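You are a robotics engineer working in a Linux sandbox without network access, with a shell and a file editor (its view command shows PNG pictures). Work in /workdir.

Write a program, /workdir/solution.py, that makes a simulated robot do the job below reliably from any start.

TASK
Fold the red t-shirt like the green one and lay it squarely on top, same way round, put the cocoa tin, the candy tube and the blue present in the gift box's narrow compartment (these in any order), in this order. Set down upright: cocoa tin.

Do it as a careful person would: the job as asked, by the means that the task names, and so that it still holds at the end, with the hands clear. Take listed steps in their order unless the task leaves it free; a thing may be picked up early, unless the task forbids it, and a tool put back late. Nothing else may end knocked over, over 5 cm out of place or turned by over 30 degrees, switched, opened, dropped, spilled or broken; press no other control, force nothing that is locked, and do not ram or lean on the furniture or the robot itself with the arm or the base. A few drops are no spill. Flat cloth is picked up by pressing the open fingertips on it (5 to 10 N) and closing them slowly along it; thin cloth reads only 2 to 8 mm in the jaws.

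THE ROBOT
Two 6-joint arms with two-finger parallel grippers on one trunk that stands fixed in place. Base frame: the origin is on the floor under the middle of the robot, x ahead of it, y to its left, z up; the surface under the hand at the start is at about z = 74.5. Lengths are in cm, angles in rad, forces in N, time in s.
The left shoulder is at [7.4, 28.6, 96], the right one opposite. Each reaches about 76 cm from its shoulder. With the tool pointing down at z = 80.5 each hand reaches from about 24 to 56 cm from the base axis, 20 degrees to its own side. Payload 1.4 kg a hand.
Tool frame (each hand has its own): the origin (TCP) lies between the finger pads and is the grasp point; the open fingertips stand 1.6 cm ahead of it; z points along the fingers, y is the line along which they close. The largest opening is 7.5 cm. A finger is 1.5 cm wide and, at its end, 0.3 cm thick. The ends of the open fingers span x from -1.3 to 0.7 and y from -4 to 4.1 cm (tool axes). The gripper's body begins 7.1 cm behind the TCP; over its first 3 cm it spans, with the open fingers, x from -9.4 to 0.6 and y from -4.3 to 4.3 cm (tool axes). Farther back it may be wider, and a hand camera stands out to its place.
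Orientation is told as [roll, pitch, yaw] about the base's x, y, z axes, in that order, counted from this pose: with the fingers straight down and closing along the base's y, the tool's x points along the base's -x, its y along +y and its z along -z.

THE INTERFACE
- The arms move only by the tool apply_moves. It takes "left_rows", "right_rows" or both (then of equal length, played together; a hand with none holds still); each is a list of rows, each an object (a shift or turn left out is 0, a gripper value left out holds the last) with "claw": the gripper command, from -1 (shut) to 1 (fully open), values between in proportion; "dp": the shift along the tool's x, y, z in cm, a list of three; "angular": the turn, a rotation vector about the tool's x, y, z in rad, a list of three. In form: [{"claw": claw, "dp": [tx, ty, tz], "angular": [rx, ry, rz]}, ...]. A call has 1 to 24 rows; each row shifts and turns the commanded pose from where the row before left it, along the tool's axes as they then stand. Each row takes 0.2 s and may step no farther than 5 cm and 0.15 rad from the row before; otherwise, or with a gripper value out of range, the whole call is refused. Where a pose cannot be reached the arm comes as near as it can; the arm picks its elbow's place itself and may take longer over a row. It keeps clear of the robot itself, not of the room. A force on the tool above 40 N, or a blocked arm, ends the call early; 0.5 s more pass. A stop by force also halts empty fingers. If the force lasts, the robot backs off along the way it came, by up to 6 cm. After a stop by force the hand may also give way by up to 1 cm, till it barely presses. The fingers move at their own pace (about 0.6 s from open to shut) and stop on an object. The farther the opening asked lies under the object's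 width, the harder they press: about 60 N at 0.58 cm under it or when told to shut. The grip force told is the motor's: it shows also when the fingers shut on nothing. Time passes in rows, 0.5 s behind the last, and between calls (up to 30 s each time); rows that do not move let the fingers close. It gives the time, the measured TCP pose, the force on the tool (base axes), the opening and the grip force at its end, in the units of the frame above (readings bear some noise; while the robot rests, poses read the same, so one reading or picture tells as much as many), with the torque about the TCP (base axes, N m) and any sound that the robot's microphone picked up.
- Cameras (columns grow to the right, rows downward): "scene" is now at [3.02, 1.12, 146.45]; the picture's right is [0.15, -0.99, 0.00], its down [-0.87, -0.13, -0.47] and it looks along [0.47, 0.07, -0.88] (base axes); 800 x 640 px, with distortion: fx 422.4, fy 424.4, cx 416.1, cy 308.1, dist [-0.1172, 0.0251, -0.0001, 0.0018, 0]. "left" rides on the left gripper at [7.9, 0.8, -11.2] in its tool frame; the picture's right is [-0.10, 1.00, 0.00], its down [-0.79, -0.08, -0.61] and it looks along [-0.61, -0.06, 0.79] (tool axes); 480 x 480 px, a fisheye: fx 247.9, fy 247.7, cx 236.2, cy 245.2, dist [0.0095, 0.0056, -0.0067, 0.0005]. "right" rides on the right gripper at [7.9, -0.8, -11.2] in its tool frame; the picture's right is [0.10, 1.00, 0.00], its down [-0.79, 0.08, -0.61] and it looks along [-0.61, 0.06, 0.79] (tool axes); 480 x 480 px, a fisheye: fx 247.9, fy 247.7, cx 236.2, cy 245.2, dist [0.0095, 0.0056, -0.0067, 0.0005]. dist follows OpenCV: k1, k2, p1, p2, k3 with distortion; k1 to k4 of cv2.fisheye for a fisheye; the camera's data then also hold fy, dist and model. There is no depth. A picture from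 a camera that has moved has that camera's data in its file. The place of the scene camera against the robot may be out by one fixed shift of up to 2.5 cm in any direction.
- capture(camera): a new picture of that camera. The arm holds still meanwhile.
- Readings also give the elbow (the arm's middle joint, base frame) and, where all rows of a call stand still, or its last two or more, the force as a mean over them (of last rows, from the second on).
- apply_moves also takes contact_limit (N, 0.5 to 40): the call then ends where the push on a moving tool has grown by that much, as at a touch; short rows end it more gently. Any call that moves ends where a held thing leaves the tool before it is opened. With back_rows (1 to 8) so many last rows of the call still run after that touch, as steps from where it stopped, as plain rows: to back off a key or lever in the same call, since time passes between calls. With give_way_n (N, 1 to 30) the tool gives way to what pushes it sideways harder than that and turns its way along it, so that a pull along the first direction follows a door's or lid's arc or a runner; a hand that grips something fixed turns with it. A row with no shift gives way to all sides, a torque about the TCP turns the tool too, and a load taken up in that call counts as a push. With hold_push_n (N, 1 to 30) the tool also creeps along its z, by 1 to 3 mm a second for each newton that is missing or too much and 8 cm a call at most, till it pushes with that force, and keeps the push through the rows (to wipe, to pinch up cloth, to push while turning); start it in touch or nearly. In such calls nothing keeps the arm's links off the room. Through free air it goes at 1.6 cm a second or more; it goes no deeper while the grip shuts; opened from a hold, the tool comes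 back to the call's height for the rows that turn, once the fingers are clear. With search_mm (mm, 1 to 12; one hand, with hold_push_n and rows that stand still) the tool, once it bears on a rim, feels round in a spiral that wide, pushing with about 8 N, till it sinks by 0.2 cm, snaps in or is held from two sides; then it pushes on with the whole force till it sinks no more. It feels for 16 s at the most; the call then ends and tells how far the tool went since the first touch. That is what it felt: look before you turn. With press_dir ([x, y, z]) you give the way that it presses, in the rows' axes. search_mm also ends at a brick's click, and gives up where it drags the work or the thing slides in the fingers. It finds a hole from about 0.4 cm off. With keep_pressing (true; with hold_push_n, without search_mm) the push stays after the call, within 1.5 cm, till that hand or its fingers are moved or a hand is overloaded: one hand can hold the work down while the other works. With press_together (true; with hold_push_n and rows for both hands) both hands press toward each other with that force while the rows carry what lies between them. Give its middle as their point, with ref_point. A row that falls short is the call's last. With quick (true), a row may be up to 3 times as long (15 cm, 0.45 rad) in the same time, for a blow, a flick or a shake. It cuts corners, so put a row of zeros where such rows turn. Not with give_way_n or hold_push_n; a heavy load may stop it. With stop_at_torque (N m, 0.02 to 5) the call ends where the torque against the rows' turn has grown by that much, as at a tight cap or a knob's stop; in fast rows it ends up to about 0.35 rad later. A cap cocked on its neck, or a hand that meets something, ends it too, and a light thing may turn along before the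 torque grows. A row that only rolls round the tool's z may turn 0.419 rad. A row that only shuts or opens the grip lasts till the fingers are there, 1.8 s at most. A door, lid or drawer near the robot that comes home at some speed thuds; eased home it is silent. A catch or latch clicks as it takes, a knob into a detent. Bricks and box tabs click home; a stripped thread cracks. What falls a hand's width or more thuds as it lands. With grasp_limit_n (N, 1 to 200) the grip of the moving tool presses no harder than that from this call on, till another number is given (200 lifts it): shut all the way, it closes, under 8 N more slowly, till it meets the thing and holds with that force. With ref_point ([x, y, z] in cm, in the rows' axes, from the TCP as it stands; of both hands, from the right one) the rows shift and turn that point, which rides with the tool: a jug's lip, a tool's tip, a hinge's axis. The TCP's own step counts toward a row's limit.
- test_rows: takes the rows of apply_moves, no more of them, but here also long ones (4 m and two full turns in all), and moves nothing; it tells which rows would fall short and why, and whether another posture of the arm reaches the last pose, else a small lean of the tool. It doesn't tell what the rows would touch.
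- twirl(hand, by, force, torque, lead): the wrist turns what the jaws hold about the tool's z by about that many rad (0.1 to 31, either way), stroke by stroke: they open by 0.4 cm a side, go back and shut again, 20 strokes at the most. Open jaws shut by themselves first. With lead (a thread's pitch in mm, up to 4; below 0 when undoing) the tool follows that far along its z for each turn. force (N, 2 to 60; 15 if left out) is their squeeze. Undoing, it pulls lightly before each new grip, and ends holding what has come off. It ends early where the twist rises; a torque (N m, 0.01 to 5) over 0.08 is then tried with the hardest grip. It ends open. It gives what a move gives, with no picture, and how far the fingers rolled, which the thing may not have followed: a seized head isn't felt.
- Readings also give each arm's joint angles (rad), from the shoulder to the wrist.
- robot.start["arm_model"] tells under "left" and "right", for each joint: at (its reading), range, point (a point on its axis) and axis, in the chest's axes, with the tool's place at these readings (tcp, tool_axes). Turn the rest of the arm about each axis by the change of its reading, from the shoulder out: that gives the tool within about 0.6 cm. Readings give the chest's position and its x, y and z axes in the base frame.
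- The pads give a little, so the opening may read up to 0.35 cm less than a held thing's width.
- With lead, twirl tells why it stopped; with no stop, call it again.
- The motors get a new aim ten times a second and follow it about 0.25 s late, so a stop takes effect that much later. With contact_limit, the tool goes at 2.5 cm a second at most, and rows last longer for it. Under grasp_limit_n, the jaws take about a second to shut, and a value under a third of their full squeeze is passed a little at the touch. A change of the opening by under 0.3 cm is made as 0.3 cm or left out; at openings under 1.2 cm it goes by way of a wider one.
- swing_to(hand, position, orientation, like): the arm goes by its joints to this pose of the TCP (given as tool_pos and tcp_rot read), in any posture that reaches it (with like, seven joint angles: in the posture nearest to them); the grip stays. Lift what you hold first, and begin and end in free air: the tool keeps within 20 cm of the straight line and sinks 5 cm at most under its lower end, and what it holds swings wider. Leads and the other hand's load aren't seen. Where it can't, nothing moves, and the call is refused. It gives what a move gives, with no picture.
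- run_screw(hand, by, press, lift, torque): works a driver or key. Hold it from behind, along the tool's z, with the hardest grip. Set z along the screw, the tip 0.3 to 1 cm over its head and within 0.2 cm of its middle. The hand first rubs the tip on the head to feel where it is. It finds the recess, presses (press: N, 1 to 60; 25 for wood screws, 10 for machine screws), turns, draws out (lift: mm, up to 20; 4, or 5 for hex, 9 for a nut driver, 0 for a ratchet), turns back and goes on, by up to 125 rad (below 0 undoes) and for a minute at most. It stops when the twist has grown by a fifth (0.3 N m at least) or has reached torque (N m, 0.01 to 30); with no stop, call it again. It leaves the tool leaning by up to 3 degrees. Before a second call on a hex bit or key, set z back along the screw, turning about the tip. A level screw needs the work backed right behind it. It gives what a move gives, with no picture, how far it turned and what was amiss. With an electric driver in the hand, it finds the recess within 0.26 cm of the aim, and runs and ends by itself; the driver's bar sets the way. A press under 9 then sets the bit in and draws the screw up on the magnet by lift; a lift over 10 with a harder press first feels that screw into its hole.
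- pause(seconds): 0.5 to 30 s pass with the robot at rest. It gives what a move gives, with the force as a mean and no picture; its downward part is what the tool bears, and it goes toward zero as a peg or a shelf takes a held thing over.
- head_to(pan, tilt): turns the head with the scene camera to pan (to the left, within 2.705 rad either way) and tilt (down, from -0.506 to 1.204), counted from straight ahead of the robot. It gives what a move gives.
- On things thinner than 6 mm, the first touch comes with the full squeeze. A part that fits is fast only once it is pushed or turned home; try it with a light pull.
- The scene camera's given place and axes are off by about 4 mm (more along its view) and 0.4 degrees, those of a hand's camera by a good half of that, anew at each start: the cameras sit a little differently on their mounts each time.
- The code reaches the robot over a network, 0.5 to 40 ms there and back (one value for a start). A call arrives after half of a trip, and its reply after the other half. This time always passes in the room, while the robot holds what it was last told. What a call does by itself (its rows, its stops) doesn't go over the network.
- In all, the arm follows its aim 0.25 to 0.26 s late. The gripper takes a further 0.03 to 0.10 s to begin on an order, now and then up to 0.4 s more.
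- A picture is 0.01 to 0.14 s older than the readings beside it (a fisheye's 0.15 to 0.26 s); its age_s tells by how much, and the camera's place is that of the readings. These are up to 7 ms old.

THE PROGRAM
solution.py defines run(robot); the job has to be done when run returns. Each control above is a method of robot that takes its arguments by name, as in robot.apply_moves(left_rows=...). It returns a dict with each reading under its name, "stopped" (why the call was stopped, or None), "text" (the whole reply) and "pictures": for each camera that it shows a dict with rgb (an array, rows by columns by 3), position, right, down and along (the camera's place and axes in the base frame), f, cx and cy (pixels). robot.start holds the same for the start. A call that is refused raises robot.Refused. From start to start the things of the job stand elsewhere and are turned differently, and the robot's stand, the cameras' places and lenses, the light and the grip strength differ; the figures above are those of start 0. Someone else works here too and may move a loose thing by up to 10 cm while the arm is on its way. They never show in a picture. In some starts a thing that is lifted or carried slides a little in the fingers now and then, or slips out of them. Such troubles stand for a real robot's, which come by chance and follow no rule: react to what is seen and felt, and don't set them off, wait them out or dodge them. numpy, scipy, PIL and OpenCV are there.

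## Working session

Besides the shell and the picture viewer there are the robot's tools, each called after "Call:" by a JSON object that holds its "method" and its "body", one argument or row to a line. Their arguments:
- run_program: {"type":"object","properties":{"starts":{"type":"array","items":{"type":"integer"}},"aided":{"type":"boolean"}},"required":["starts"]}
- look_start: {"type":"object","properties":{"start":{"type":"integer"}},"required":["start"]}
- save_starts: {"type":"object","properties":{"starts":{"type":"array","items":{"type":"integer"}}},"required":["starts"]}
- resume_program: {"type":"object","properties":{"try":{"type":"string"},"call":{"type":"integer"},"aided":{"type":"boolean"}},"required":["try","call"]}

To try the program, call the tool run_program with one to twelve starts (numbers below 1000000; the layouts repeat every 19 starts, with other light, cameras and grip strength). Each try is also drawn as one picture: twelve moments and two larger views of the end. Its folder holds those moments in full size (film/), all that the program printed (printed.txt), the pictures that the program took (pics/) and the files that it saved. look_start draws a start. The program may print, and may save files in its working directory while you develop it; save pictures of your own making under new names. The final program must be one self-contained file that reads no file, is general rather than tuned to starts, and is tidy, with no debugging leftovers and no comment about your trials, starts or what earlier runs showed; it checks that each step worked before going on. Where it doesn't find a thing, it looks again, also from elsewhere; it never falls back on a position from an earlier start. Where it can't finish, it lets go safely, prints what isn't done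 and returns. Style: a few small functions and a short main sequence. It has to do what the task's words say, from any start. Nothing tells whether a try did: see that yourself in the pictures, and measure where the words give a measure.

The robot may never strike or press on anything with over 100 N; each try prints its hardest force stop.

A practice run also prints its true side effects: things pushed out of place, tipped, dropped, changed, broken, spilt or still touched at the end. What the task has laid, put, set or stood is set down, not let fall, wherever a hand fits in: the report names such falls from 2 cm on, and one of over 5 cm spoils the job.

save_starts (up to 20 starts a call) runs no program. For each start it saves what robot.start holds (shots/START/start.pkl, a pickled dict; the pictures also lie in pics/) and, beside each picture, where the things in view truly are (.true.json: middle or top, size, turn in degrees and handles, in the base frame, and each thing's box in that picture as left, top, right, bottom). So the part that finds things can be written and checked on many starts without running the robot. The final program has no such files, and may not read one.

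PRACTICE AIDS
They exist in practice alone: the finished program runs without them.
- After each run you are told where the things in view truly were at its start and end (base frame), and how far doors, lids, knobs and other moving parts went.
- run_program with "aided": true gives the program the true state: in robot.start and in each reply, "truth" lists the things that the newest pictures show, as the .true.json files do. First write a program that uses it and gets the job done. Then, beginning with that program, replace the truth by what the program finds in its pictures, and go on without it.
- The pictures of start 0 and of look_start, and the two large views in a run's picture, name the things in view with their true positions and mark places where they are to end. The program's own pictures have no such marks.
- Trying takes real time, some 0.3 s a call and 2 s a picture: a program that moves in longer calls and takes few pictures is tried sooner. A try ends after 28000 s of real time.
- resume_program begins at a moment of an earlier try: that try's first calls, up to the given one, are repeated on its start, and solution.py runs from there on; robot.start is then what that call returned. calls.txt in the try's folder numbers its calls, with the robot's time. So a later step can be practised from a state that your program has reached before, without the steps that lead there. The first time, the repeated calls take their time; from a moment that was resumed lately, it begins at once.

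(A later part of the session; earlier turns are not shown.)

```bash
cd /workdir && cat p2_see.py
```

```text
# ---------------------------------------------------------------- seeing

def mirrored(half):
    half = np.array(half, float)
    return np.vstack([half, half[::-1] * [1, -1]])


SHIRT = mirrored([(0, 16.65), (26.2, 16.65), (25, 20.5), (34, 26), (41.1, 14.3), (44.1, 6.8), (45.1, 5.4), (43.6, 2.4)])
PILE = mirrored([(-11.3, 3), (-10.5, 8.15), (1.2, 8.75), (8.8, 8.95), (9.9, 6), (10.8, 4.9), (9.6, 2.2)])
BOX = mirrored([(-18, 12.5), (18, 12.5)])
HEAD_POSES = (.15, 1.05), (-.2, 1.), (.45, 1.1)


def disc(size):
    return cv2.getStructuringElement(cv2.MORPH_ELLIPSE, (size, size))


def closed(mask, size):
    return cv2.morphologyEx(mask.astype(np.uint8), cv2.MORPH_CLOSE, disc(size)) > 0


def opened(mask, size=3):
    return cv2.morphologyEx(mask.astype(np.uint8), cv2.MORPH_OPEN, np.ones((size, size))) > 0


def grown(mask, size):
    return cv2.dilate(mask.astype(np.uint8), np.ones((size, size))) > 0


def largest(mask):
    n, labels, stats, _ = cv2.connectedComponentsWithStats(opened(mask).astype(np.uint8))
    return labels == 1 + stats[1:, 4].argmax() if n > 1 else labels > 0


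def core(mask):
    """The inner part of a mask's convex hull."""
    hull = np.zeros(mask.shape, np.uint8)
    if mask.any():
        cv2.fillConvexPoly(hull, cv2.convexHull(cv2.findNonZero(mask.astype(np.uint8))), 1)
    return cv2.erode(hull, disc(41)) > 0


def hit(eye, rays, z):
    """Where the rays meet the level z."""
    return eye[:2] + rays[:, :2] * ((z - eye[2]) / np.minimum(rays[:, 2], -1e-3))[:, None]


def outside(points, polygon):
    """The signed distance of points from a polygon."""
    edges = np.roll(polygon, -1, 0) - polygon
    d = points[:, None] - polygon
    off = d - np.clip((d * edges).sum(-1) / ((edges * edges).sum(-1) + 1e-9), 0, 1)[..., None] * edges
    crossing = ((d[..., 1] < 0) != (d[..., 1] < edges[:, 1])) & (d[..., 0] < d[..., 1] * edges[:, 0] / (edges[:, 1] + 1e-9))
    return np.linalg.norm(off, axis=-1).min(1) * np.where(crossing.sum(1) % 2, -1, 1)


def thinned(rows, count=150):
    return rows[::max(1, len(rows) // count)]


def robust_fit(misses, first, spreads, scales=(2, .8, .3)):
    """The values near 'first' (by their spreads) that make most misses small, and the share that is."""
    x = first = np.array(first, float)
    for scale in scales:
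        def cost(x):
            m = misses(x)
            return np.r_[np.sign(m) * np.sqrt(np.log1p((m / scale) ** 2) * 60 / len(m)), (x - first) / spreads]
        x = least_squares(cost, x, x_scale=spreads, ftol=1e-4).x
    return x, np.mean(np.abs(misses(x)) < .6)


class View:
    """A picture, its camera, and where it shows which colours."""

    def __init__(self, picture, shift=0.):
        self.eye = np.array(picture['position'], float) + shift
        self.axes = np.array([picture['right'], picture['down'], picture['along']], float).T
        self.K = np.array([[picture['f'], 0, picture['cx']], [0, picture['fy'], picture['cy']], [0, 0, 1.]])
        self.dist = np.array(picture['dist'], float)
        self.lens = cv2.fisheye if picture['model'] == 'fisheye' else cv2
        self.colour = np.log(cv2.GaussianBlur(np.array(picture['rgb'], np.float32), (0, 0), .7) + 6)
        r, g, b = self.colour.transpose(2, 0, 1)
        rg, gb, light = r - g, g - b, np.exp(r)
        table = (np.hypot(rg - .62, gb - .87) < .17) & (light > 70)
        if table.sum() > 3000:
            rg, gb = rg + .62 - np.median(rg[table]), gb + .87 - np.median(gb[table])
        self.warmth = rg + gb
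        self.red = (rg - gb > .28) & (rg > .75)
        self.green = (rg < .2) & (gb - rg > .5)
        self.wood = (self.warmth > 1.02) & (rg > .35) & (light > 50) & ~self.red
        self.pale = (self.warmth < 1.02) & (light > 75) & ~self.green
        self.bare = np.hypot(rg - .65, gb - .9) < .2
        self.gold = (gb > 1.22) & (rg > .45)
        self.brown = ((rg > np.clip(gb - .02, .76, .86)) & (gb > .68) | (rg > .6) & (rg > gb) & (light < 85)) & ~self.gold
        self.blue = (self.warmth < .8) & grown(opened((self.warmth < .4) & (rg < .17), 2), 5)
        self.white = (self.warmth < 1.25) & (light > 80) & ~self.green
        ridges = cv2.morphologyEx(g, cv2.MORPH_TOPHAT, disc(11))
        self.stripes = (rg - gb > .03) & (rg > .5) & ((gb < .75) & (light > 65) | grown((ridges > .3) & (self.warmth < 1.5), 7))
        self.lines = (ridges > .09) & (self.warmth < 1.15) & (light > 80) & ~grown(self.stripes | self.blue, 11)
        rows, cols = np.indices(r.shape)
        self.free = np.pad(np.ones(np.subtract(r.shape, 6), bool), 3)
        self.free &= (np.hypot(cols - self.K[0, 2], rows - self.K[1, 2]) < 255) | (self.lens is cv2)

    def hide_hand(self, arm):
        """Leaves out the hand that carries this camera."""
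        tips = self.pixels([arm.at + arm.axes @ [0, s * (arm.width / 2 + .8), .6] for s in (-1, 1)])
        rows, cols = np.indices(self.free.shape)
        below = rows - tips[:, 1].min() + 4
        flare = np.minimum(below, 110)
        self.free &= (below < 0) | (cols < tips[0, 0] - flare) | (cols > tips[1, 0] + flare)
        return self

    def rays(self, pixels):
        if not len(pixels):
            return np.zeros((0, 3))
        xy = self.lens.undistortPoints(np.array(pixels, float).reshape(-1, 1, 2), self.K, self.dist)[:, 0]
        return np.c_[xy, np.ones(len(xy))] @ self.axes.T

    def pixels(self, points):
        local = (np.reshape(points, (-1, 1, 3)) - self.eye) @ self.axes
        return self.lens.projectPoints(local, np.zeros(3), np.zeros(3), self.K, self.dist)[0][:, 0]

    def border(self, mask, beside=None):
        """The rays to the outer border of a mask; with 'beside', only where that colour adjoins."""
        contours = cv2.findContours(mask.astype(np.uint8), cv2.RETR_EXTERNAL, cv2.CHAIN_APPROX_NONE)[0]
        px = np.vstack([np.zeros((0, 2), int)] + [c[:, 0] for c in contours if len(c) > 40])
        valid = self.free if beside is None else self.free & grown(opened(beside), 5)
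        px = px[valid[px[:, 1], px[:, 0]]]
        inward = np.dstack(np.gradient(cv2.GaussianBlur(mask.astype(np.float32), (0, 0), 1.5))[::-1])[px[:, 1], px[:, 0]]
        return self.rays(px - .5 * inward / (np.linalg.norm(inward, axis=1, keepdims=True) + 1e-6))

    def rims(self):
        """The rays to thin, pale lines such as the tops of the box's walls."""
        return self.rays(np.argwhere(self.lines & self.free)[:, ::-1])

    def outline(self, mask, z, beside=None):
        return hit(self.eye, self.border(mask, beside), z)


def place(points, polygon, guess=None, least=.6):
    """The frame in which the polygon fits these points best; it has to fit the least share of them."""
    if len(points) < 40:
        raise Trouble('a shirt is not to be seen')
    points = thinned(points)
    middle = polygon.mean(0)
    guesses = [guess] if guess else [Frame(points.mean(0) - Frame((0, 0), a)(*middle), a) for a in rad([-25, 0, 25])]

    def frame(x):
        return Frame(x[:2] - Frame((0, 0), x[2])(*middle), x[2])

    fits = [robust_fit(lambda x: outside(frame(x).local(points), polygon), [*g(*middle), g.yaw], [8, 8, .4]) for g in guesses]
    x, share = max(fits, key=lambda fit: fit[1])
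    say('place', fr(frame(x)), round(share, 2))
    if share < least:
        raise Trouble('a shirt does not lie as it should')
    return frame(x)


class Eyes:
    """The cameras. The scene camera's place is corrected by what the pictures show."""

    def __init__(self, rig):
        self.rig, self.shift, self.head = rig, np.zeros(3), None

    def picture(self, camera):
        self.rig.read(self.rig.robot.pause(seconds=.5))
        return self.rig.robot.capture(camera=camera)['pictures'][camera]

    def scenes(self):
        """Views of the table with the arms out of the way, each with the head turned differently."""
        self.rig.park()
        for head in HEAD_POSES:
            if head != self.head:
                self.rig.robot.head_to(pan=head[0], tilt=head[1])
                self.head = head
            yield View(self.picture('scene'), self.shift)

    def look(self, find):
        """What find(view) gives for the first view in which it has no trouble."""
        for view in self.scenes():
            try:
                return find(view)
            except Trouble as trouble:
                last = trouble
        raise last

    def hand(self, arm):
        return View(self.picture(arm.side))

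    def level(self, view, outlines):
        """Corrects the scene camera's height so that outlines (rays, frame, polygon, z) have their true size."""
        def misses(x):
            return np.concatenate([
                outside(Frame(frame.o + x[3 * i + 1:3 * i + 3], frame.yaw + x[3 * i + 3]).local(
                    hit(view.eye + x[0] * UP, thinned(rays), z)), polygon)
                for i, (rays, frame, polygon, z) in enumerate(outlines)])
        x, _ = robust_fit(misses, np.zeros(1 + 3 * len(outlines)), [3] + [5, 5, .2] * len(outlines), (.8, .3))
        self.shift[2] += x[0]
        view.eye[2] += x[0]

    def offset(self, arm, polygon, z, doubt=1.5):
        """How far the red outline lies from this polygon, seen from the hand and at its fingertips."""
        view = self.hand(arm).hide_hand(arm)
        fix = fix_hand(arm, view, view.border(opened(view.red), view.wood), lambda points: outside(points, polygon), z, doubt)
        if not fix:
            raise Trouble('the red shirt is no longer where it was')
        return -fix[0][:2]

    def corner(self, arm, upper):
        """The u of the half-folded shirt's near end and the v of its right side there, seen from the hand."""
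        view = self.hand(arm)
        u, v = upper.local(view.outline(largest(view.red), TABLE + 1.5)).T
        near = np.sort(np.r_[u[np.abs(v) < 6], np.full(6, 99)])[5]
        side = np.sort(v[np.abs(u - near - 3) < 2])
        if abs(near - 21) > 6 or len(side) < 10:
            raise Trouble('the red shirt is no longer where it was')
        say('corner', near.round(1), side[2].round(1))
        return near, side[2]

    def error(self, arm, pile):
        """How far the hand is from where it reads, seen against the green shirt."""
        view = self.hand(arm).hide_hand(arm)
        green = largest(view.green)
        rays = view.border(green, (view.pale | view.wood) & ~core(green))
        fix = fix_hand(arm, view, rays, lambda points: outside(pile.local(points), PILE), PILE_TOP - .3, 1.5)
        if not fix:
            raise Trouble('the green shirt is no longer where it was')
        return fix[0]

    def near_end(self, arm, error, box, pile):
        """The least u at which the red shirt touches the pile, seen from a hand with that error."""
        view = self.hand(arm).hide_hand(arm)
        fix = fix_hand(arm, view, view.rims(), lambda points: off_rims(box.local(points + error[:2])), RIM, .7, .35)
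        shift, turn = fix or (np.zeros(3), np.eye(3))
        eye = arm.at + xyz(error, 0) + shift + turn @ (view.eye - arm.at)
        u, v = pile.local(hit(eye, view.border(largest(view.red)) @ turn.T, PILE_TOP + 1)).T
        u = np.sort(u[(np.abs(u) < 16) & (np.abs(v) < 14)])
        if len(u) < 40:
            raise Trouble('the red shirt does not hang over the green one')
        return u[5]


def fix_hand(arm, view, rays, distances, z, doubt, least=.5):
    """The shift and turn of the hand from its reading by which its rays meet the level z at distance zero."""
    points = hit(view.eye, rays, z)
    rays = thinned(rays[(np.linalg.norm(points - arm.at[:2], axis=1) < 22) & (np.abs(distances(points)) < 2 + 2 * doubt)], 200)
    if len(rays) < 30:
        return None
    weights = np.minimum(1, 2 * (rays[:, 2] / np.linalg.norm(rays, axis=1)) ** 2) ** .7

    def misses(x):
        turn = turned(x[3:])
        return weights * distances(hit(arm.at + x[:3] + turn @ (view.eye - arm.at), rays @ turn.T, z))

    x, share = robust_fit(misses, np.zeros(6), [doubt, doubt, .5, .06, .06, .04 * doubt])
    say('fix', arm.side, x[:3].round(1), np.degrees(x[3:]).round(), round(share, 2), len(rays))
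    return (x[:3], turned(x[3:])) if share > least else None


def off_rims(points):
    """The signed distance of points in the box's frame from the nearest of its walls' tops."""
    u, v = points.T
    off = np.array([np.abs(u) - 17.6, u - 8.8, np.abs(v) - 12.2])
    return np.where((off[0] > 1) | (off[2] > 1), np.maximum(off[0], off[2]), off[np.abs(off).argmin(0), np.arange(len(u))])


def table_edge(view):
    """The y at which the table ends on the right, just before the wall."""
    ys = np.arange(-60, -36, .25)
    px = view.pixels([(x, y, TABLE) for y in ys for x in range(40, 76, 2)]).astype(int)
    px = np.clip(px, 0, np.array(view.free.shape[::-1]) - 1)
    warmth = np.median(view.warmth[px[:, 1], px[:, 0]].reshape(len(ys), -1), 1)
    return ys[np.argmax(warmth > warmth.max() - .27)]


def find_box(view, guess):
    """The box's frame, by the tops of its walls."""
    points = hit(view.eye, view.rims(), RIM)
    points = thinned(points[outside(guess.local(points), BOX) < 11], 300)
    fits = [robust_fit(lambda x: off_rims(Frame(x[:2], x[2]).local(points)), [*guess(u, v), guess.yaw], [8, 8, .4], (1.5, .4))
            for u, v in ((0, 0), (6, 0), (-6, 0), (0, 6), (0, -6)) if len(points) > 50]
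    x, share = max(fits, key=lambda fit: fit[1], default=(None, 0))
    if share < .35:
        raise Trouble('the box is not to be seen')
    say('box', x.round(2), round(share, 2))
    return Frame(x[:2], x[2])


def find_pile(view):
    """The frames of the box and of the green shirt in it."""
    pile = place(view.outline(largest(view.green), PILE_EDGE), PILE)
    return find_box(view, pile.shifted(4.9 * pile.u)), pile


def survey(eyes, view):
    """Finds the scene camera's height and the wall. Gives the box."""
    red, rim = view.border(largest(view.red), view.wood), view.border(opened(view.pale), view.wood)
    box = find_pile(view)[0]
    rim = rim[np.abs(outside(box.local(hit(view.eye, rim, RIM)), BOX)) < 1.2]
    eyes.level(view, [(red, place(hit(view.eye, red, CLOTH), SHIRT, least=.3), SHIRT, CLOTH), (rim, box, BOX, RIM)])
    eyes.rig.wall = table_edge(view) - 1
    say('survey', eyes.rig.wall, eyes.shift.round(1))
    return box
```

```bash
cd /workdir && cat p3_cloth.py; cat t40.py t28.py
```

```text
# ---------------------------------------------------------------- the shirt

SIDE_FOLD = 7.2


def nip(rig, bites, inward, gap, z, lags):
    """Presses one finger on each bite {arm: xy} and one beside the cloth, draws that one in and lifts a little.

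    The stroke is longer by the lags {arm: cm}. Gives how far friction held each hand back.
    """
    fitting = rig.orient({arm: (xyz(bite, z), arm.angles) for arm, bite in bites.items()}, TABLE + 1, (1.5, 1, 4))
    rig.travel({arm: (arm.p + xyz(bite - inward * gap / 2 - arm.at[:2], 0), fitting[arm][1]) for arm, bite in bites.items()},
               step=1.5, weights=(1.5, 1, 4), gap=gap)
    above = {arm: xyz(bite - inward * gap / 2, z + 1.6 + arm.drop(gap)) for arm, bite in bites.items()}
    rig.shift({arm: above[arm] - arm.at for arm in bites})
    rig.settle(above)
    stroke = xyz(inward * (gap / 2 - .2), 0)
    free = {arm: (arm.p + stroke + 2 * UP, arm.angles) for arm in bites}
    touch = {arm: arm.p + (z - arm.at[2]) * UP for arm in bites}
    press = {arm: pushing(arm.side, touch[arm], arm.R, -7 * UP) for arm in bites}
    rig.travel({arm: (touch[arm] - .3 * UP, arm.angles) for arm in bites},
               {arm: (p, angles_of(R)) for arm, (p, R) in press.items()}, step=.7, floor=TABLE - 5, weights=(4, 4, 4))
    log(rig, 'down', bites); say('   off', [(arm.at[:2] - above[arm][:2]).round(1) for arm in bites])
    ends = rig.orient({arm: (arm.p + stroke + xyz(lags[arm] * inward, 0), arm.angles) for arm in bites}, TABLE - 5, (4, 4, 4))
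    rig.move({arm: [(p, tool(angles), 0.)] for arm, (p, angles) in ends.items()}, rows=int(gap / .8))
    rig.jaws(bites, 0.)
    log(rig, 'shut', bites); say('   off', [(arm.at[:2] - bite).round(1) for arm, bite in bites.items()])
    lags = {arm: np.clip(lags[arm] + (bite - arm.at[:2]) @ inward - .8, 0, 3) for arm, bite in bites.items()}
    rig.travel(free, step=1.5, floor=TABLE - 5, weights=(3, 3, 3))
    say('   widths', [arm.width for arm in bites])
    return lags


def pinch(rig, bites, inward, gap, z=CLOTH, thinnest=.1):
    """Takes the cloth at the bites {arm: xy}. A hand that gets too little of it tries again, deeper."""
    lags = dict.fromkeys(bites, 0.)
    for deeper in (0, .5, 1):
        lags = nip(rig, {arm: bite + deeper * inward for arm, bite in bites.items()}, inward, gap, z, lags)
        bites = {arm: bite for arm, bite in bites.items() if arm.width < thinnest}
        if not bites:
            return
        say('RETRY pinch')
    raise Trouble('the fingers missed the cloth')


def check_hold(*arms):
    if min(arm.width for arm in arms) < .06:
        raise Trouble('the cloth slipped out of the fingers')


def make_room(rig, eyes):
    """Slides the shirt away from the robot until the hands have room at its hem. Gives its frame and the box's."""
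    L = rig.L
    for slides_left in (2, 1, 0):
        shirt, (box, _) = eyes.look(lambda view: (place(view.outline(largest(view.red), CLOTH, view.wood), SHIRT), find_pile(view)))
        short = 26 - shirt.world(SHIRT)[:, 0].min()
        say('short', round(short, 1))
        if short < 2 or not slides_left:
            return shirt, box
        angles = [shirt.yaw, rad(20), 0]
        rig.travel({L: (shirt(33, 0, 88), angles)}, {L: (shirt(33, 0, TABLE + 3), angles)}, gap=5.)
        p, axes = pushing(L.side, L.p + (CLOTH - L.at[2]) * UP, L.R, -4 * UP)
        rig.travel({L: (p, angles_of(axes))}, {L: (p + xyz((short + 1) * shirt.u, 0), angles_of(axes))},
                   step=.8, floor=TABLE - 5, weights=(4, 4, 4))
        log(rig, 'slid', [L])
        rig.shift({L: xyz(L.at - L.p, 7)})


def half_fold(rig, eyes):
    """Lays the hem on the shoulders, drawing the shirt near on the way. Gives the frame of its upper half."""
    L, R = rig.arms
    shirt, box = make_room(rig, eyes)
    across = {L: 14.8, R: -14.8}

    def hands(frame, u, height, roll=0.):
        return {arm: (frame(u, v, TABLE + height), [frame.yaw + np.pi / 2, 0, rad(roll)]) for arm, v in across.items()}

    rig.travel({L: hands(shirt, 2, 14)[L], R: ((27, -12, 97), rad([40, 20, 0]))}, gap=3.2)
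    rig.travel(hands(shirt, 1.5, 12), hands(shirt, .1, 4.5, -3), weights=(1, .5, 2))
    pinch(rig, {arm: shirt(1.7, v) + eyes.offset(arm, shirt.world(SHIRT), CLOTH, 2) for arm, v in across.items()}, shirt.u, 3.2)
    half = np.linalg.norm(L.at - R.at) / 2 + .3
    across.update({L: half, R: -half})
    near = max(29, shirt.world(SHIRT)[:, 0].min() - 1)
    clear = max(box(u, 12.5)[1] for u in (-12, 0)) + 28.5
    upper = Frame((near - 21.3, np.clip(shirt(28, 0)[1], clear, max(clear, 25))), 0.)
    say('aim', fr(upper))
    rig.travel(hands(shirt, 2, 6), hands(upper, 17, 14), hands(upper, 15.8, 25), hands(upper, 22, 21), hands(upper, 32, 14), step=2.5)
    check_hold(L, R)
    left, right = (upper(34, v) + eyes.offset(arm, upper.world(SHIRT), CLOTH, 3) for arm, v in across.items())
    yaw = heading(left - right) - np.pi / 2
    upper = Frame((left + right) / 2 - 34 * unit(yaw), yaw)
    say('upper', fr(upper))
    wiped = rig.orient(hands(upper, 41, 1, 15), RIM + 1, (2, 1, 1))
    end = {arm: (upper(37.4, v, TABLE + 1.6), wiped[arm][1]) for arm, v in across.items()}
    rig.travel(hands(upper, 34.4, 12, 5), hands(upper, 36.7, 6.5, 10), end, step=1.5, floor=RIM, weights=(2, 1, 1))
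    rig.settle({arm: p for arm, (p, _) in end.items()})
    log(rig, 'there')
    check_hold(L, R)
    rig.jaws(across, 2.)
    rig.shift({arm: xyz(1.2 * upper.u, TABLE + .5 + arm.drop(2.) - arm.at[2]) for arm in across}, step=.8)
    rig.shift({arm: xyz(2.3 * upper.u, 0) for arm in across}, step=1.)
    log(rig, 'wiped')
    return upper


def find_upper(view, guess, z):
    """The frame of the shirt's upper half, by the sleeves that lie flat, and the outline of all of it at the level z."""
    cloth = opened(view.red)
    points = view.outline(cloth, CLOTH, view.wood)
    upper = guess
    for reach, least in ((5, 0), (1.5, .7)):
        local = upper.local(points)
        upper = place(points[(np.abs(local[:, 1]) > 18.5) & (np.abs(outside(local, SHIRT)) < reach)], SHIRT, upper, least)
    return upper, view.outline(largest(view.red), z)


def fold_line(upper, outline):
    """The v of the folded side as a function of u."""
    u, v = upper.local(outline).T
    side = (np.abs(v + 9) < 6) & (np.abs(u - 31.5) < 7.5)
    if side.sum() < 20:
        raise Trouble('the side of the shirt is not folded')
    return np.poly1d(np.polyfit(u[side], v[side], 1))


def fold_left(eyes, upper):
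    """How much farther in the side fold has to come, as the scene camera shows it past the hand."""
    view = View(eyes.picture('scene'), eyes.shift)
    try:
        seen = find_upper(view, upper, CLOTH)[0]
        return -fold_line(seen, view.outline(opened(view.red), TABLE + 1.5, view.wood))(31) - SIDE_FOLD
    except Trouble:
        say('RETRY no look at the fold')
        return 2.


def side_fold(rig, eyes, upper):
    """Draws the shirt toward the box by its right cuff and folds that side in. Gives the upper half's new frame."""
    L = rig.L
    (upper, outline), (box, _) = eyes.look(lambda view: (find_upper(view, upper, CLOTH), find_pile(view)))
    tell(rig, upper)
    cuff = Frame(upper(30.5, -23.85), upper.yaw - rad(30))

    def hand(u, v, height, yaw, roll):
        return {L: (upper(u, v, TABLE + height), [upper.yaw + rad(yaw), 0, rad(roll)])}

    rig.travel({L: (cuff(0, .3, 88), [cuff.yaw, 0, 0])}, {L: (cuff(0, .3, TABLE + 4.5), [cuff.yaw, 0, rad(3)])}, gap=3.2, weights=(1, .5, 2))
    offset = eyes.offset(L, thinned(outline), CLOTH, 2)
    pinch(rig, {L: cuff(0, 1.9) + offset}, cuff.v, 3.2)
    room = outside(box.local([upper(u, -8) for u in (22, 44)]), BOX).min()
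    drag = np.clip(min(room - 11, upper(24, -8)[1] - 10), 0, 9)
    say('drag', round(drag, 1))
    upper = upper.shifted(offset)
    start = hand(32, -21.3, 6, -15, 10)
    upper = upper.shifted(-drag * upper.v)
    rig.travel(start, hand(32, -21.3, 6, -15, 10), step=1.5)
    rig.travel(hand(31, -16, 10.5, 0, 5), hand(31, -9, 12.5, 0, 0), hand(30.8, -1, 9.5, 5, -5), hand(30.8, 3.5, 3.5, 10, -10), step=2)
    more = np.clip(2 * fold_left(eyes, upper.shifted(-offset)) + 1.4, 0, 10)
    say('more', round(more, 1)); log(rig, 'half', [L])
    end = hand(30.8, upper.local(L.at)[1] + more, 2.5, 15, -40)
    rig.travel(hand(30.8, 3.5 + more / 2, 4.5, 12, -25), end, step=1.5)
    rig.settle({L: end[L][0]})
    log(rig, 'there', [L])
    check_hold(L)
    rig.jaws([L], 2.5)
    rig.shift({L: xyz(upper.v * 3.5, -.3)})
    return upper.shifted(-offset)


def lay(rig, eyes, upper):
    """Lifts the shirt by its folded side and lays it on the pile, its other side first and its front over that."""
    L, R = rig.arms
    say('expect', fr(upper))
    (upper, outline), (box, pile) = eyes.look(lambda view: (find_upper(view, upper, TABLE + 1.5), find_pile(view)))
    tell(rig, upper)
    u, v = upper.local(outline).T
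    near, edge = np.median(u[(u < u.min() + 2.5) & (np.abs(v) < 6)]), fold_line(upper, outline)
    say('near %.1f edge v %.1f..%.1f' % (near, edge(near), edge(42)))
    along, middle = {L: 37., R: near + 2.1}, (near + 42.8) / 2
    lean, errors = {L: rad([-3, 0, -35]), R: rad([10, 23, 5])}, {}

    def at_edge(arm, v, z, angles):
        return {arm: (upper(along[arm], edge(along[arm]) + v, z), angles + [upper.yaw, 0, 0])}

    def lifted(v, z):
        return at_edge(L, v, z, lean[L]) | at_edge(R, v, z, lean[R])

    def over(v, height, slope=0., skew=0.):
        """The hands over the pile, where the cloth runs up to them leaning left by the slope."""
        hands = {}
        for arm, sign in (L, 1), (R, -1):
            extra = -edge(along[arm]) - SIDE_FOLD + sign * tilt
            up, left = unit(rad(slope)) * [extra, (extra + sign) / 2]
            hands[arm] = (pile(along[arm] - middle + .1 * sign, v + left + skew * sign, PILE_TOP + height + up) - errors[arm],
                          lean[arm] + [pile.yaw, 0, -rad(slope) / 3 * (arm is R)])
        return hands

    def approach(arm, look, angles, v):
        """Takes the hand's error over the pile, then brings the hand over the folded side."""
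        spot = max(along[arm] - middle, 29 - pile.o[0], -6), 4
        rig.travel({arm: (pile(*spot, 92), look + [pile.yaw, 0, 0])}, {arm: (pile(*spot, 85), look + [pile.yaw, 0, 0])}, gap=5.8)
        errors[arm] = eyes.error(arm, pile)
        rig.travel(at_edge(arm, -3 * (arm is R), 86, angles), at_edge(arm, v, TABLE + 6, angles), weights=(1.2, .7, 4))

    approach(L, rad([-3, 0, -25]), rad([0, 0, 6]), .5)
    spot = upper(along[L], edge(along[L]) + 3.4) + eyes.offset(L, thinned(outline), TABLE + 1.5, 2)
    pinch(rig, {L: spot}, upper.v, 5.8, TABLE + .5, .37)
    rig.travel({L: (xyz(L.p[:2] - 1.5 * upper.v, TABLE + 2.5), rad([-3, 0, -52]) + [upper.yaw, 0, 0])})
    approach(R, rad([10, 12, 0]), rad([10, 22, 5]), 1.5)
    pinch(rig, {R: upper(*np.add(eyes.corner(R, upper), (2.3, 2.9)))}, upper.v, 5.6, TABLE + .5, .35)
    tilt = 0.
    rig.travel(lifted(3, 90), lifted(-3, 106), over(5, 32.5), step=2.5, weights=(1, 1, .5))
    for tries_left in (2, 1, 0):
        rig.read(rig.robot.pause(seconds=1))
        check_hold(L, R)
        rig.travel(over(4, 30, 0, .5), over(-3.3, 23, 0, 1), over(-7.3, 18.5, 0, 1), step=1.5, floor=RIM, weights=(1, 1, .5))
        off = eyes.near_end(R, errors[R], box, pile) + 11.2
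        say('off', round(off, 1), 'tilt', round(tilt, 1)); rig.read(rig.robot.pause(seconds=.5)); tell(rig, None, 'MID')
        if abs(off) < 1.3 - .2 * tries_left or not tries_left:
            break
        tilt = np.clip(tilt - .4 * off, -1.4, 1.4)
        rig.travel(over(-3.3, 23.5), over(4, 30), over(5, 32.5), step=2, floor=RIM, weights=(1, 1, .5))
    end = over(5, 3, 90)
    rig.travel(over(-7, 14.5, 10, 1), over(-5.6, 12, 20, .5), over(-1.6, 8.9, 45), over(2.7, 5.6, 70), end, step=1.5, floor=RIM)
    rig.settle({arm: p + pile(pile.local(arm.at)[0] - pile.local(p)[0], 0, 0) - pile(0, 0, 0) for arm, (p, _) in end.items()})
    log(rig, 'laid'); snap(rig, 'right'); rig.read(rig.robot.pause(seconds=.5)); tell(rig, None, 'LAID')
    rig.jaws(along, 4.)
    rig.shift({arm: xyz(2.5 * pile.v, 1.5) for arm in along})
    eyes.shift[:2] -= errors[R][:2]
    return pile.shifted(-errors[R][:2])


def pat(rig, pile):
    """Tips the left fold outward, then presses both side folds flat."""
    R = rig.R
    angles = [pile.yaw, rad(20), 0]
    rig.park(rig.L)
    for u, start, v in [(u, 1.5, 6.2) for u in (-6.5, 0, 6.5)] + [(u, -6.3, -6.3) for u in (6.5, 0, -7)] + [(-7.5, 0, 0), (-7.5, 4, 4)]:
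        rig.travel({R: (pile(u, start, PILE_TOP + 7), angles)}, gap=2.)
        p, axes = pushing(R.side, pile(u, v, PILE_TOP + 1), R.R, -5 * UP)
        rig.travel({R: (pile(u, start, PILE_TOP + 4), R.angles)}, {R: (pile(u, v, PILE_TOP + 3.2), R.angles)},
                   {R: (p, angles_of(axes))}, step=1., floor=TABLE - 5, weights=(4, 4, 4))
        log(rig, 'pat', [R])
        rig.travel({R: (pile(u, v, PILE_TOP + 2), angles)}, {R: (pile(u, v, PILE_TOP + 7), angles)}, step=3, floor=TABLE - 5)
        tell(rig, None, 'PAT')


def check_shirt(view, pile):
    """Tells how far (cm) the red shirt's edges lie from the green one's at the most."""
    u, v = pile.local(view.outline(largest(view.red), PILE_TOP + 1.5)).T
    if len(u) < 40:
        raise Trouble('the red shirt is not to be seen')
    edges = np.r_[np.percentile(u, [3, 97]), np.percentile(v, [3, 97])]
    say('edges', edges.round(1))
    return np.abs(edges - [-11.5, 10, -9.7, 10.3]).max()
import sys
from tl import *
say=lambda *a:print(*a)
exec(open('p0_head.py').read()); exec(open('p1_arm.py').read()); exec(open('p2_see.py').read()); exec(open('p4_items.py').read())
ims=[]
for f in sys.argv[1:]:
    c=load(f); v=View(c); g=make_gifts()[0]; find_gift(v,g,-52)
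    x,y=v.pixels([[67.5,-20,77.5]])[0].astype(int); s=np.s_[y-35:y+35,x-50:x+50]
    m=np.dstack([v.bare|v.pale,v.gold,v.brown]).astype('uint8')*255
    ims.append(np.vstack([cv2.resize(a,None,fx=5,fy=5,interpolation=0) for a in (c['rgb'][s][:,:,::-1],m[s])]))
    r,gg,b=v.colour.transpose(2,0,1)
    for p in ([67.5,-20,80.9],[65.5,-20,78.5]):
        x,y=v.pixels([p])[0].astype(int); print((r-gg)[y,x].round(2),(gg-b)[y,x].round(2),c['rgb'][y,x],'corrected warmth',v.warmth[y,x].round(2))
cv2.imwrite('v/m.png',np.hstack(ims))
import sys,json,glob
from PIL import Image
from multiprocessing import Pool
def load(f):
    g={}; exec(open(f).read(),g); g['say']=lambda *a:g.__setitem__('last',a); return g
A,B=load('/tmp/sol_old.py'),load('solution.py')
def pic(f):
    d=json.load(open(f[:-4]+'.json')); d['rgb']=A['np'].array(Image.open(f).convert('RGB')); return d
def one(f):
    line=f[5:]
    for G in A,B:
        v=G['View'](pic(f)); ok=G['find_gift'](v,G['make_gifts']()[0],-55); line+=' | %d %s'%(ok,' '.join(G['last'][2:]))
    return line
fs=[]
for d in sorted(glob.glob('runs/032_*')):
    s=sorted(glob.glob(d+'/pics/*_scene.png'))
    fs+=[s[0]]+([s[-3],s[-1]] if len(s)>8 else [])
fs.append('runs/032_start37/pics/256_scene.png')
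print(*Pool(4).map(one,fs),sep='\n')
```

```bash
cd /workdir && ls runs | tr '\n' ' ' | cut -c1-3000; echo; ls runs/040_start56 runs/040_start56/pics | tr '\n' ' '; cat runs/040_start56/printed.txt; nproc; ls shots/0 shots/0/pics; cat tl.py | head -30
```

```text
002_start0 003_start0 004_start0 005_start0 005_start1 005_start3 006_start0 006_start1 006_start3 007_start0 008_start0 009_start0 009_start1 009_start2 010_start0 010_start2 011_start0 012_start0 012_start2 012_start3 013_start0 014_start0 014_start12 014_start23 014_start4 014_start9 015_start0 015_start12 015_start4 015_start9 016_start0 016_start1 016_start3 016_start4 017_start0 017_start1 017_start12 017_start3 017_start4 017_start7 018_start0 018_start10 018_start12 018_start14 018_start3 019_start10 020_start1 020_start10 020_start12 020_start14 020_start16 020_start2 021_start16 022_start1 022_start10 022_start12 022_start14 022_start16 022_start3 023_start1 023_start10 023_start12 023_start14 023_start16 023_start3 024_start1 024_start10 024_start11 024_start12 024_start14 024_start18 024_start2 024_start3 024_start5 024_start6 024_start7 024_start8 025_start0 025_start10 025_start12 025_start14 025_start16 025_start2 025_start3 025_start4 025_start6 025_start7 025_start8 025_start9 026_start0 026_start1 026_start10 026_start12 026_start14 026_start16 026_start17 026_start18 026_start3 026_start5 026_start7 026_start9 027_start12 028_start12 029_start14 030_start0 030_start1 030_start11 030_start12 030_start14 030_start18 030_start2 030_start4 030_start5 030_start6 030_start8 030_start9 031_start0 031_start10 031_start12 031_start13 031_start14 031_start15 031_start16 031_start17 031_start3 031_start6 031_start7 031_start9 032_start20 032_start21 032_start23 032_start24 032_start26 032_start27 032_start28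 032_start30 032_start31 032_start33 032_start35 032_start37 033_start37 034_start24 034_start26 034_start28 034_start30 034_start31 034_start33 034_start35 034_start37 034_start38 034_start41 034_start44 034_start48 035_start19 035_start25 035_start28 035_start29 035_start30 035_start31 035_start33 035_start44 035_start47 035_start49 035_start52 035_start56 036_start28 037_start29 038_start30 039_start58 039_start59 039_start60 039_start61 039_start62 039_start64 039_start65 039_start69 039_start70 039_start72 039_start73 039_start74 040_start28 040_start31 040_start48 040_start49 040_start52 040_start56 040_start58 040_start59 040_start60 040_start61 040_start65 040_start73 

runs/040_start56: calls.txt film film.png log.txt pics printed.txt solution.py  runs/040_start56/pics: 000_left.json 000_left.png 000_right.json 000_right.png 000_scene.json 000_scene.png 005_scene.json 005_scene.png 007_scene.json 007_scene.png 011_right.json 011_right.png 015_right.json 015_right.png 024_right.json 024_right.png 035_scene.json 035_scene.png 039_right.json 039_right.png 043_right.json 043_right.png 052_right.json 052_right.png 059_right.json 059_right.png 065_scene.json 065_scene.png 069_right.json 069_right.png 073_right.json 073_right.png 081_right.json 081_right.png 093_scene.json 093_scene.png 096_scene.json 096_scene.png 099_scene.json 099_scene.png 102_right.json 102_right.png 105_right.json 105_right.png 109_right.json 109_right.png ['cocoa tin']
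2
shots/0:
pics
start.pkl

shots/0/pics:
000_left.json
000_left.png
000_left.true.json
000_right.json
000_right.png
000_right.true.json
000_scene.json
000_scene.png
000_scene.true.json
import numpy as np, cv2, json
def load(path):
    d=json.load(open(path.replace('.png','.json')))
    d={k:(np.array(v) if isinstance(v,list) else v) for k,v in d.items()}
    d['rgb']=cv2.imread(path)[:,:,::-1].copy()
    return d
def project(c,P):
    P=np.asarray(P,float); d=P-c['position']
    x,y,z=d@c['right'],d@c['down'],d@c['along']
    k=c['dist']
    if c['model']=='fisheye':
        r=np.hypot(x,y)+1e-9; t=np.arctan2(r,z); t2=t*t
        s=t*(1+t2*(k[0]+t2*(k[1]+t2*(k[2]+t2*k[3]))))/r
        u,v=x*s,y*s
    else:
        x,y=x/z,y/z; r2=x*x+y*y; s=1+r2*(k[0]+r2*(k[1]+r2*k[4]))
        u=x*s+2*k[2]*x*y+k[3]*(r2+2*x*x); v=y*s+k[2]*(r2+2*y*y)+2*k[3]*x*y
    return np.stack([u*c['f']+c['cx'],v*c['fy']+c['cy']],-1)
def ortho(c,z=74.7,xr=(10,90),yr=(-55,75),s=8,grid=True):
    X,Y=np.meshgrid(np.arange(xr[1],xr[0],-1/s),np.arange(yr[1],yr[0],-1/s),indexing='ij')
    uv=project(c,np.stack([X,Y,X*0+z],-1)).astype(np.float32)
    im=cv2.remap(c['rgb'],uv[...,0],uv[...,1],cv2.INTER_CUBIC)[:,:,::-1].copy()
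    if grid:
        for x in range(int(np.ceil(xr[0]/10)*10),int(xr[1]),10):
            cv2.putText(im,str(x),(0,int((xr[1]-x)*s)),0,0.4,(255,255,255),1)
            for y in range(int(np.ceil(yr[0]/10)*10),int(yr[1]),10):
                cv2.drawMarker(im,(int((yr[1]-y)*s),int((xr[1]-x)*s)),(255,255,255),cv2.MARKER_CROSS,5)
        for y in range(int(np.ceil(yr[0]/10)*10),int(yr[1]),10):
            cv2.putText(im,str(y),(int((yr[1]-y)*s),10),0,0.4,(255,255,255),1)
    return im
```

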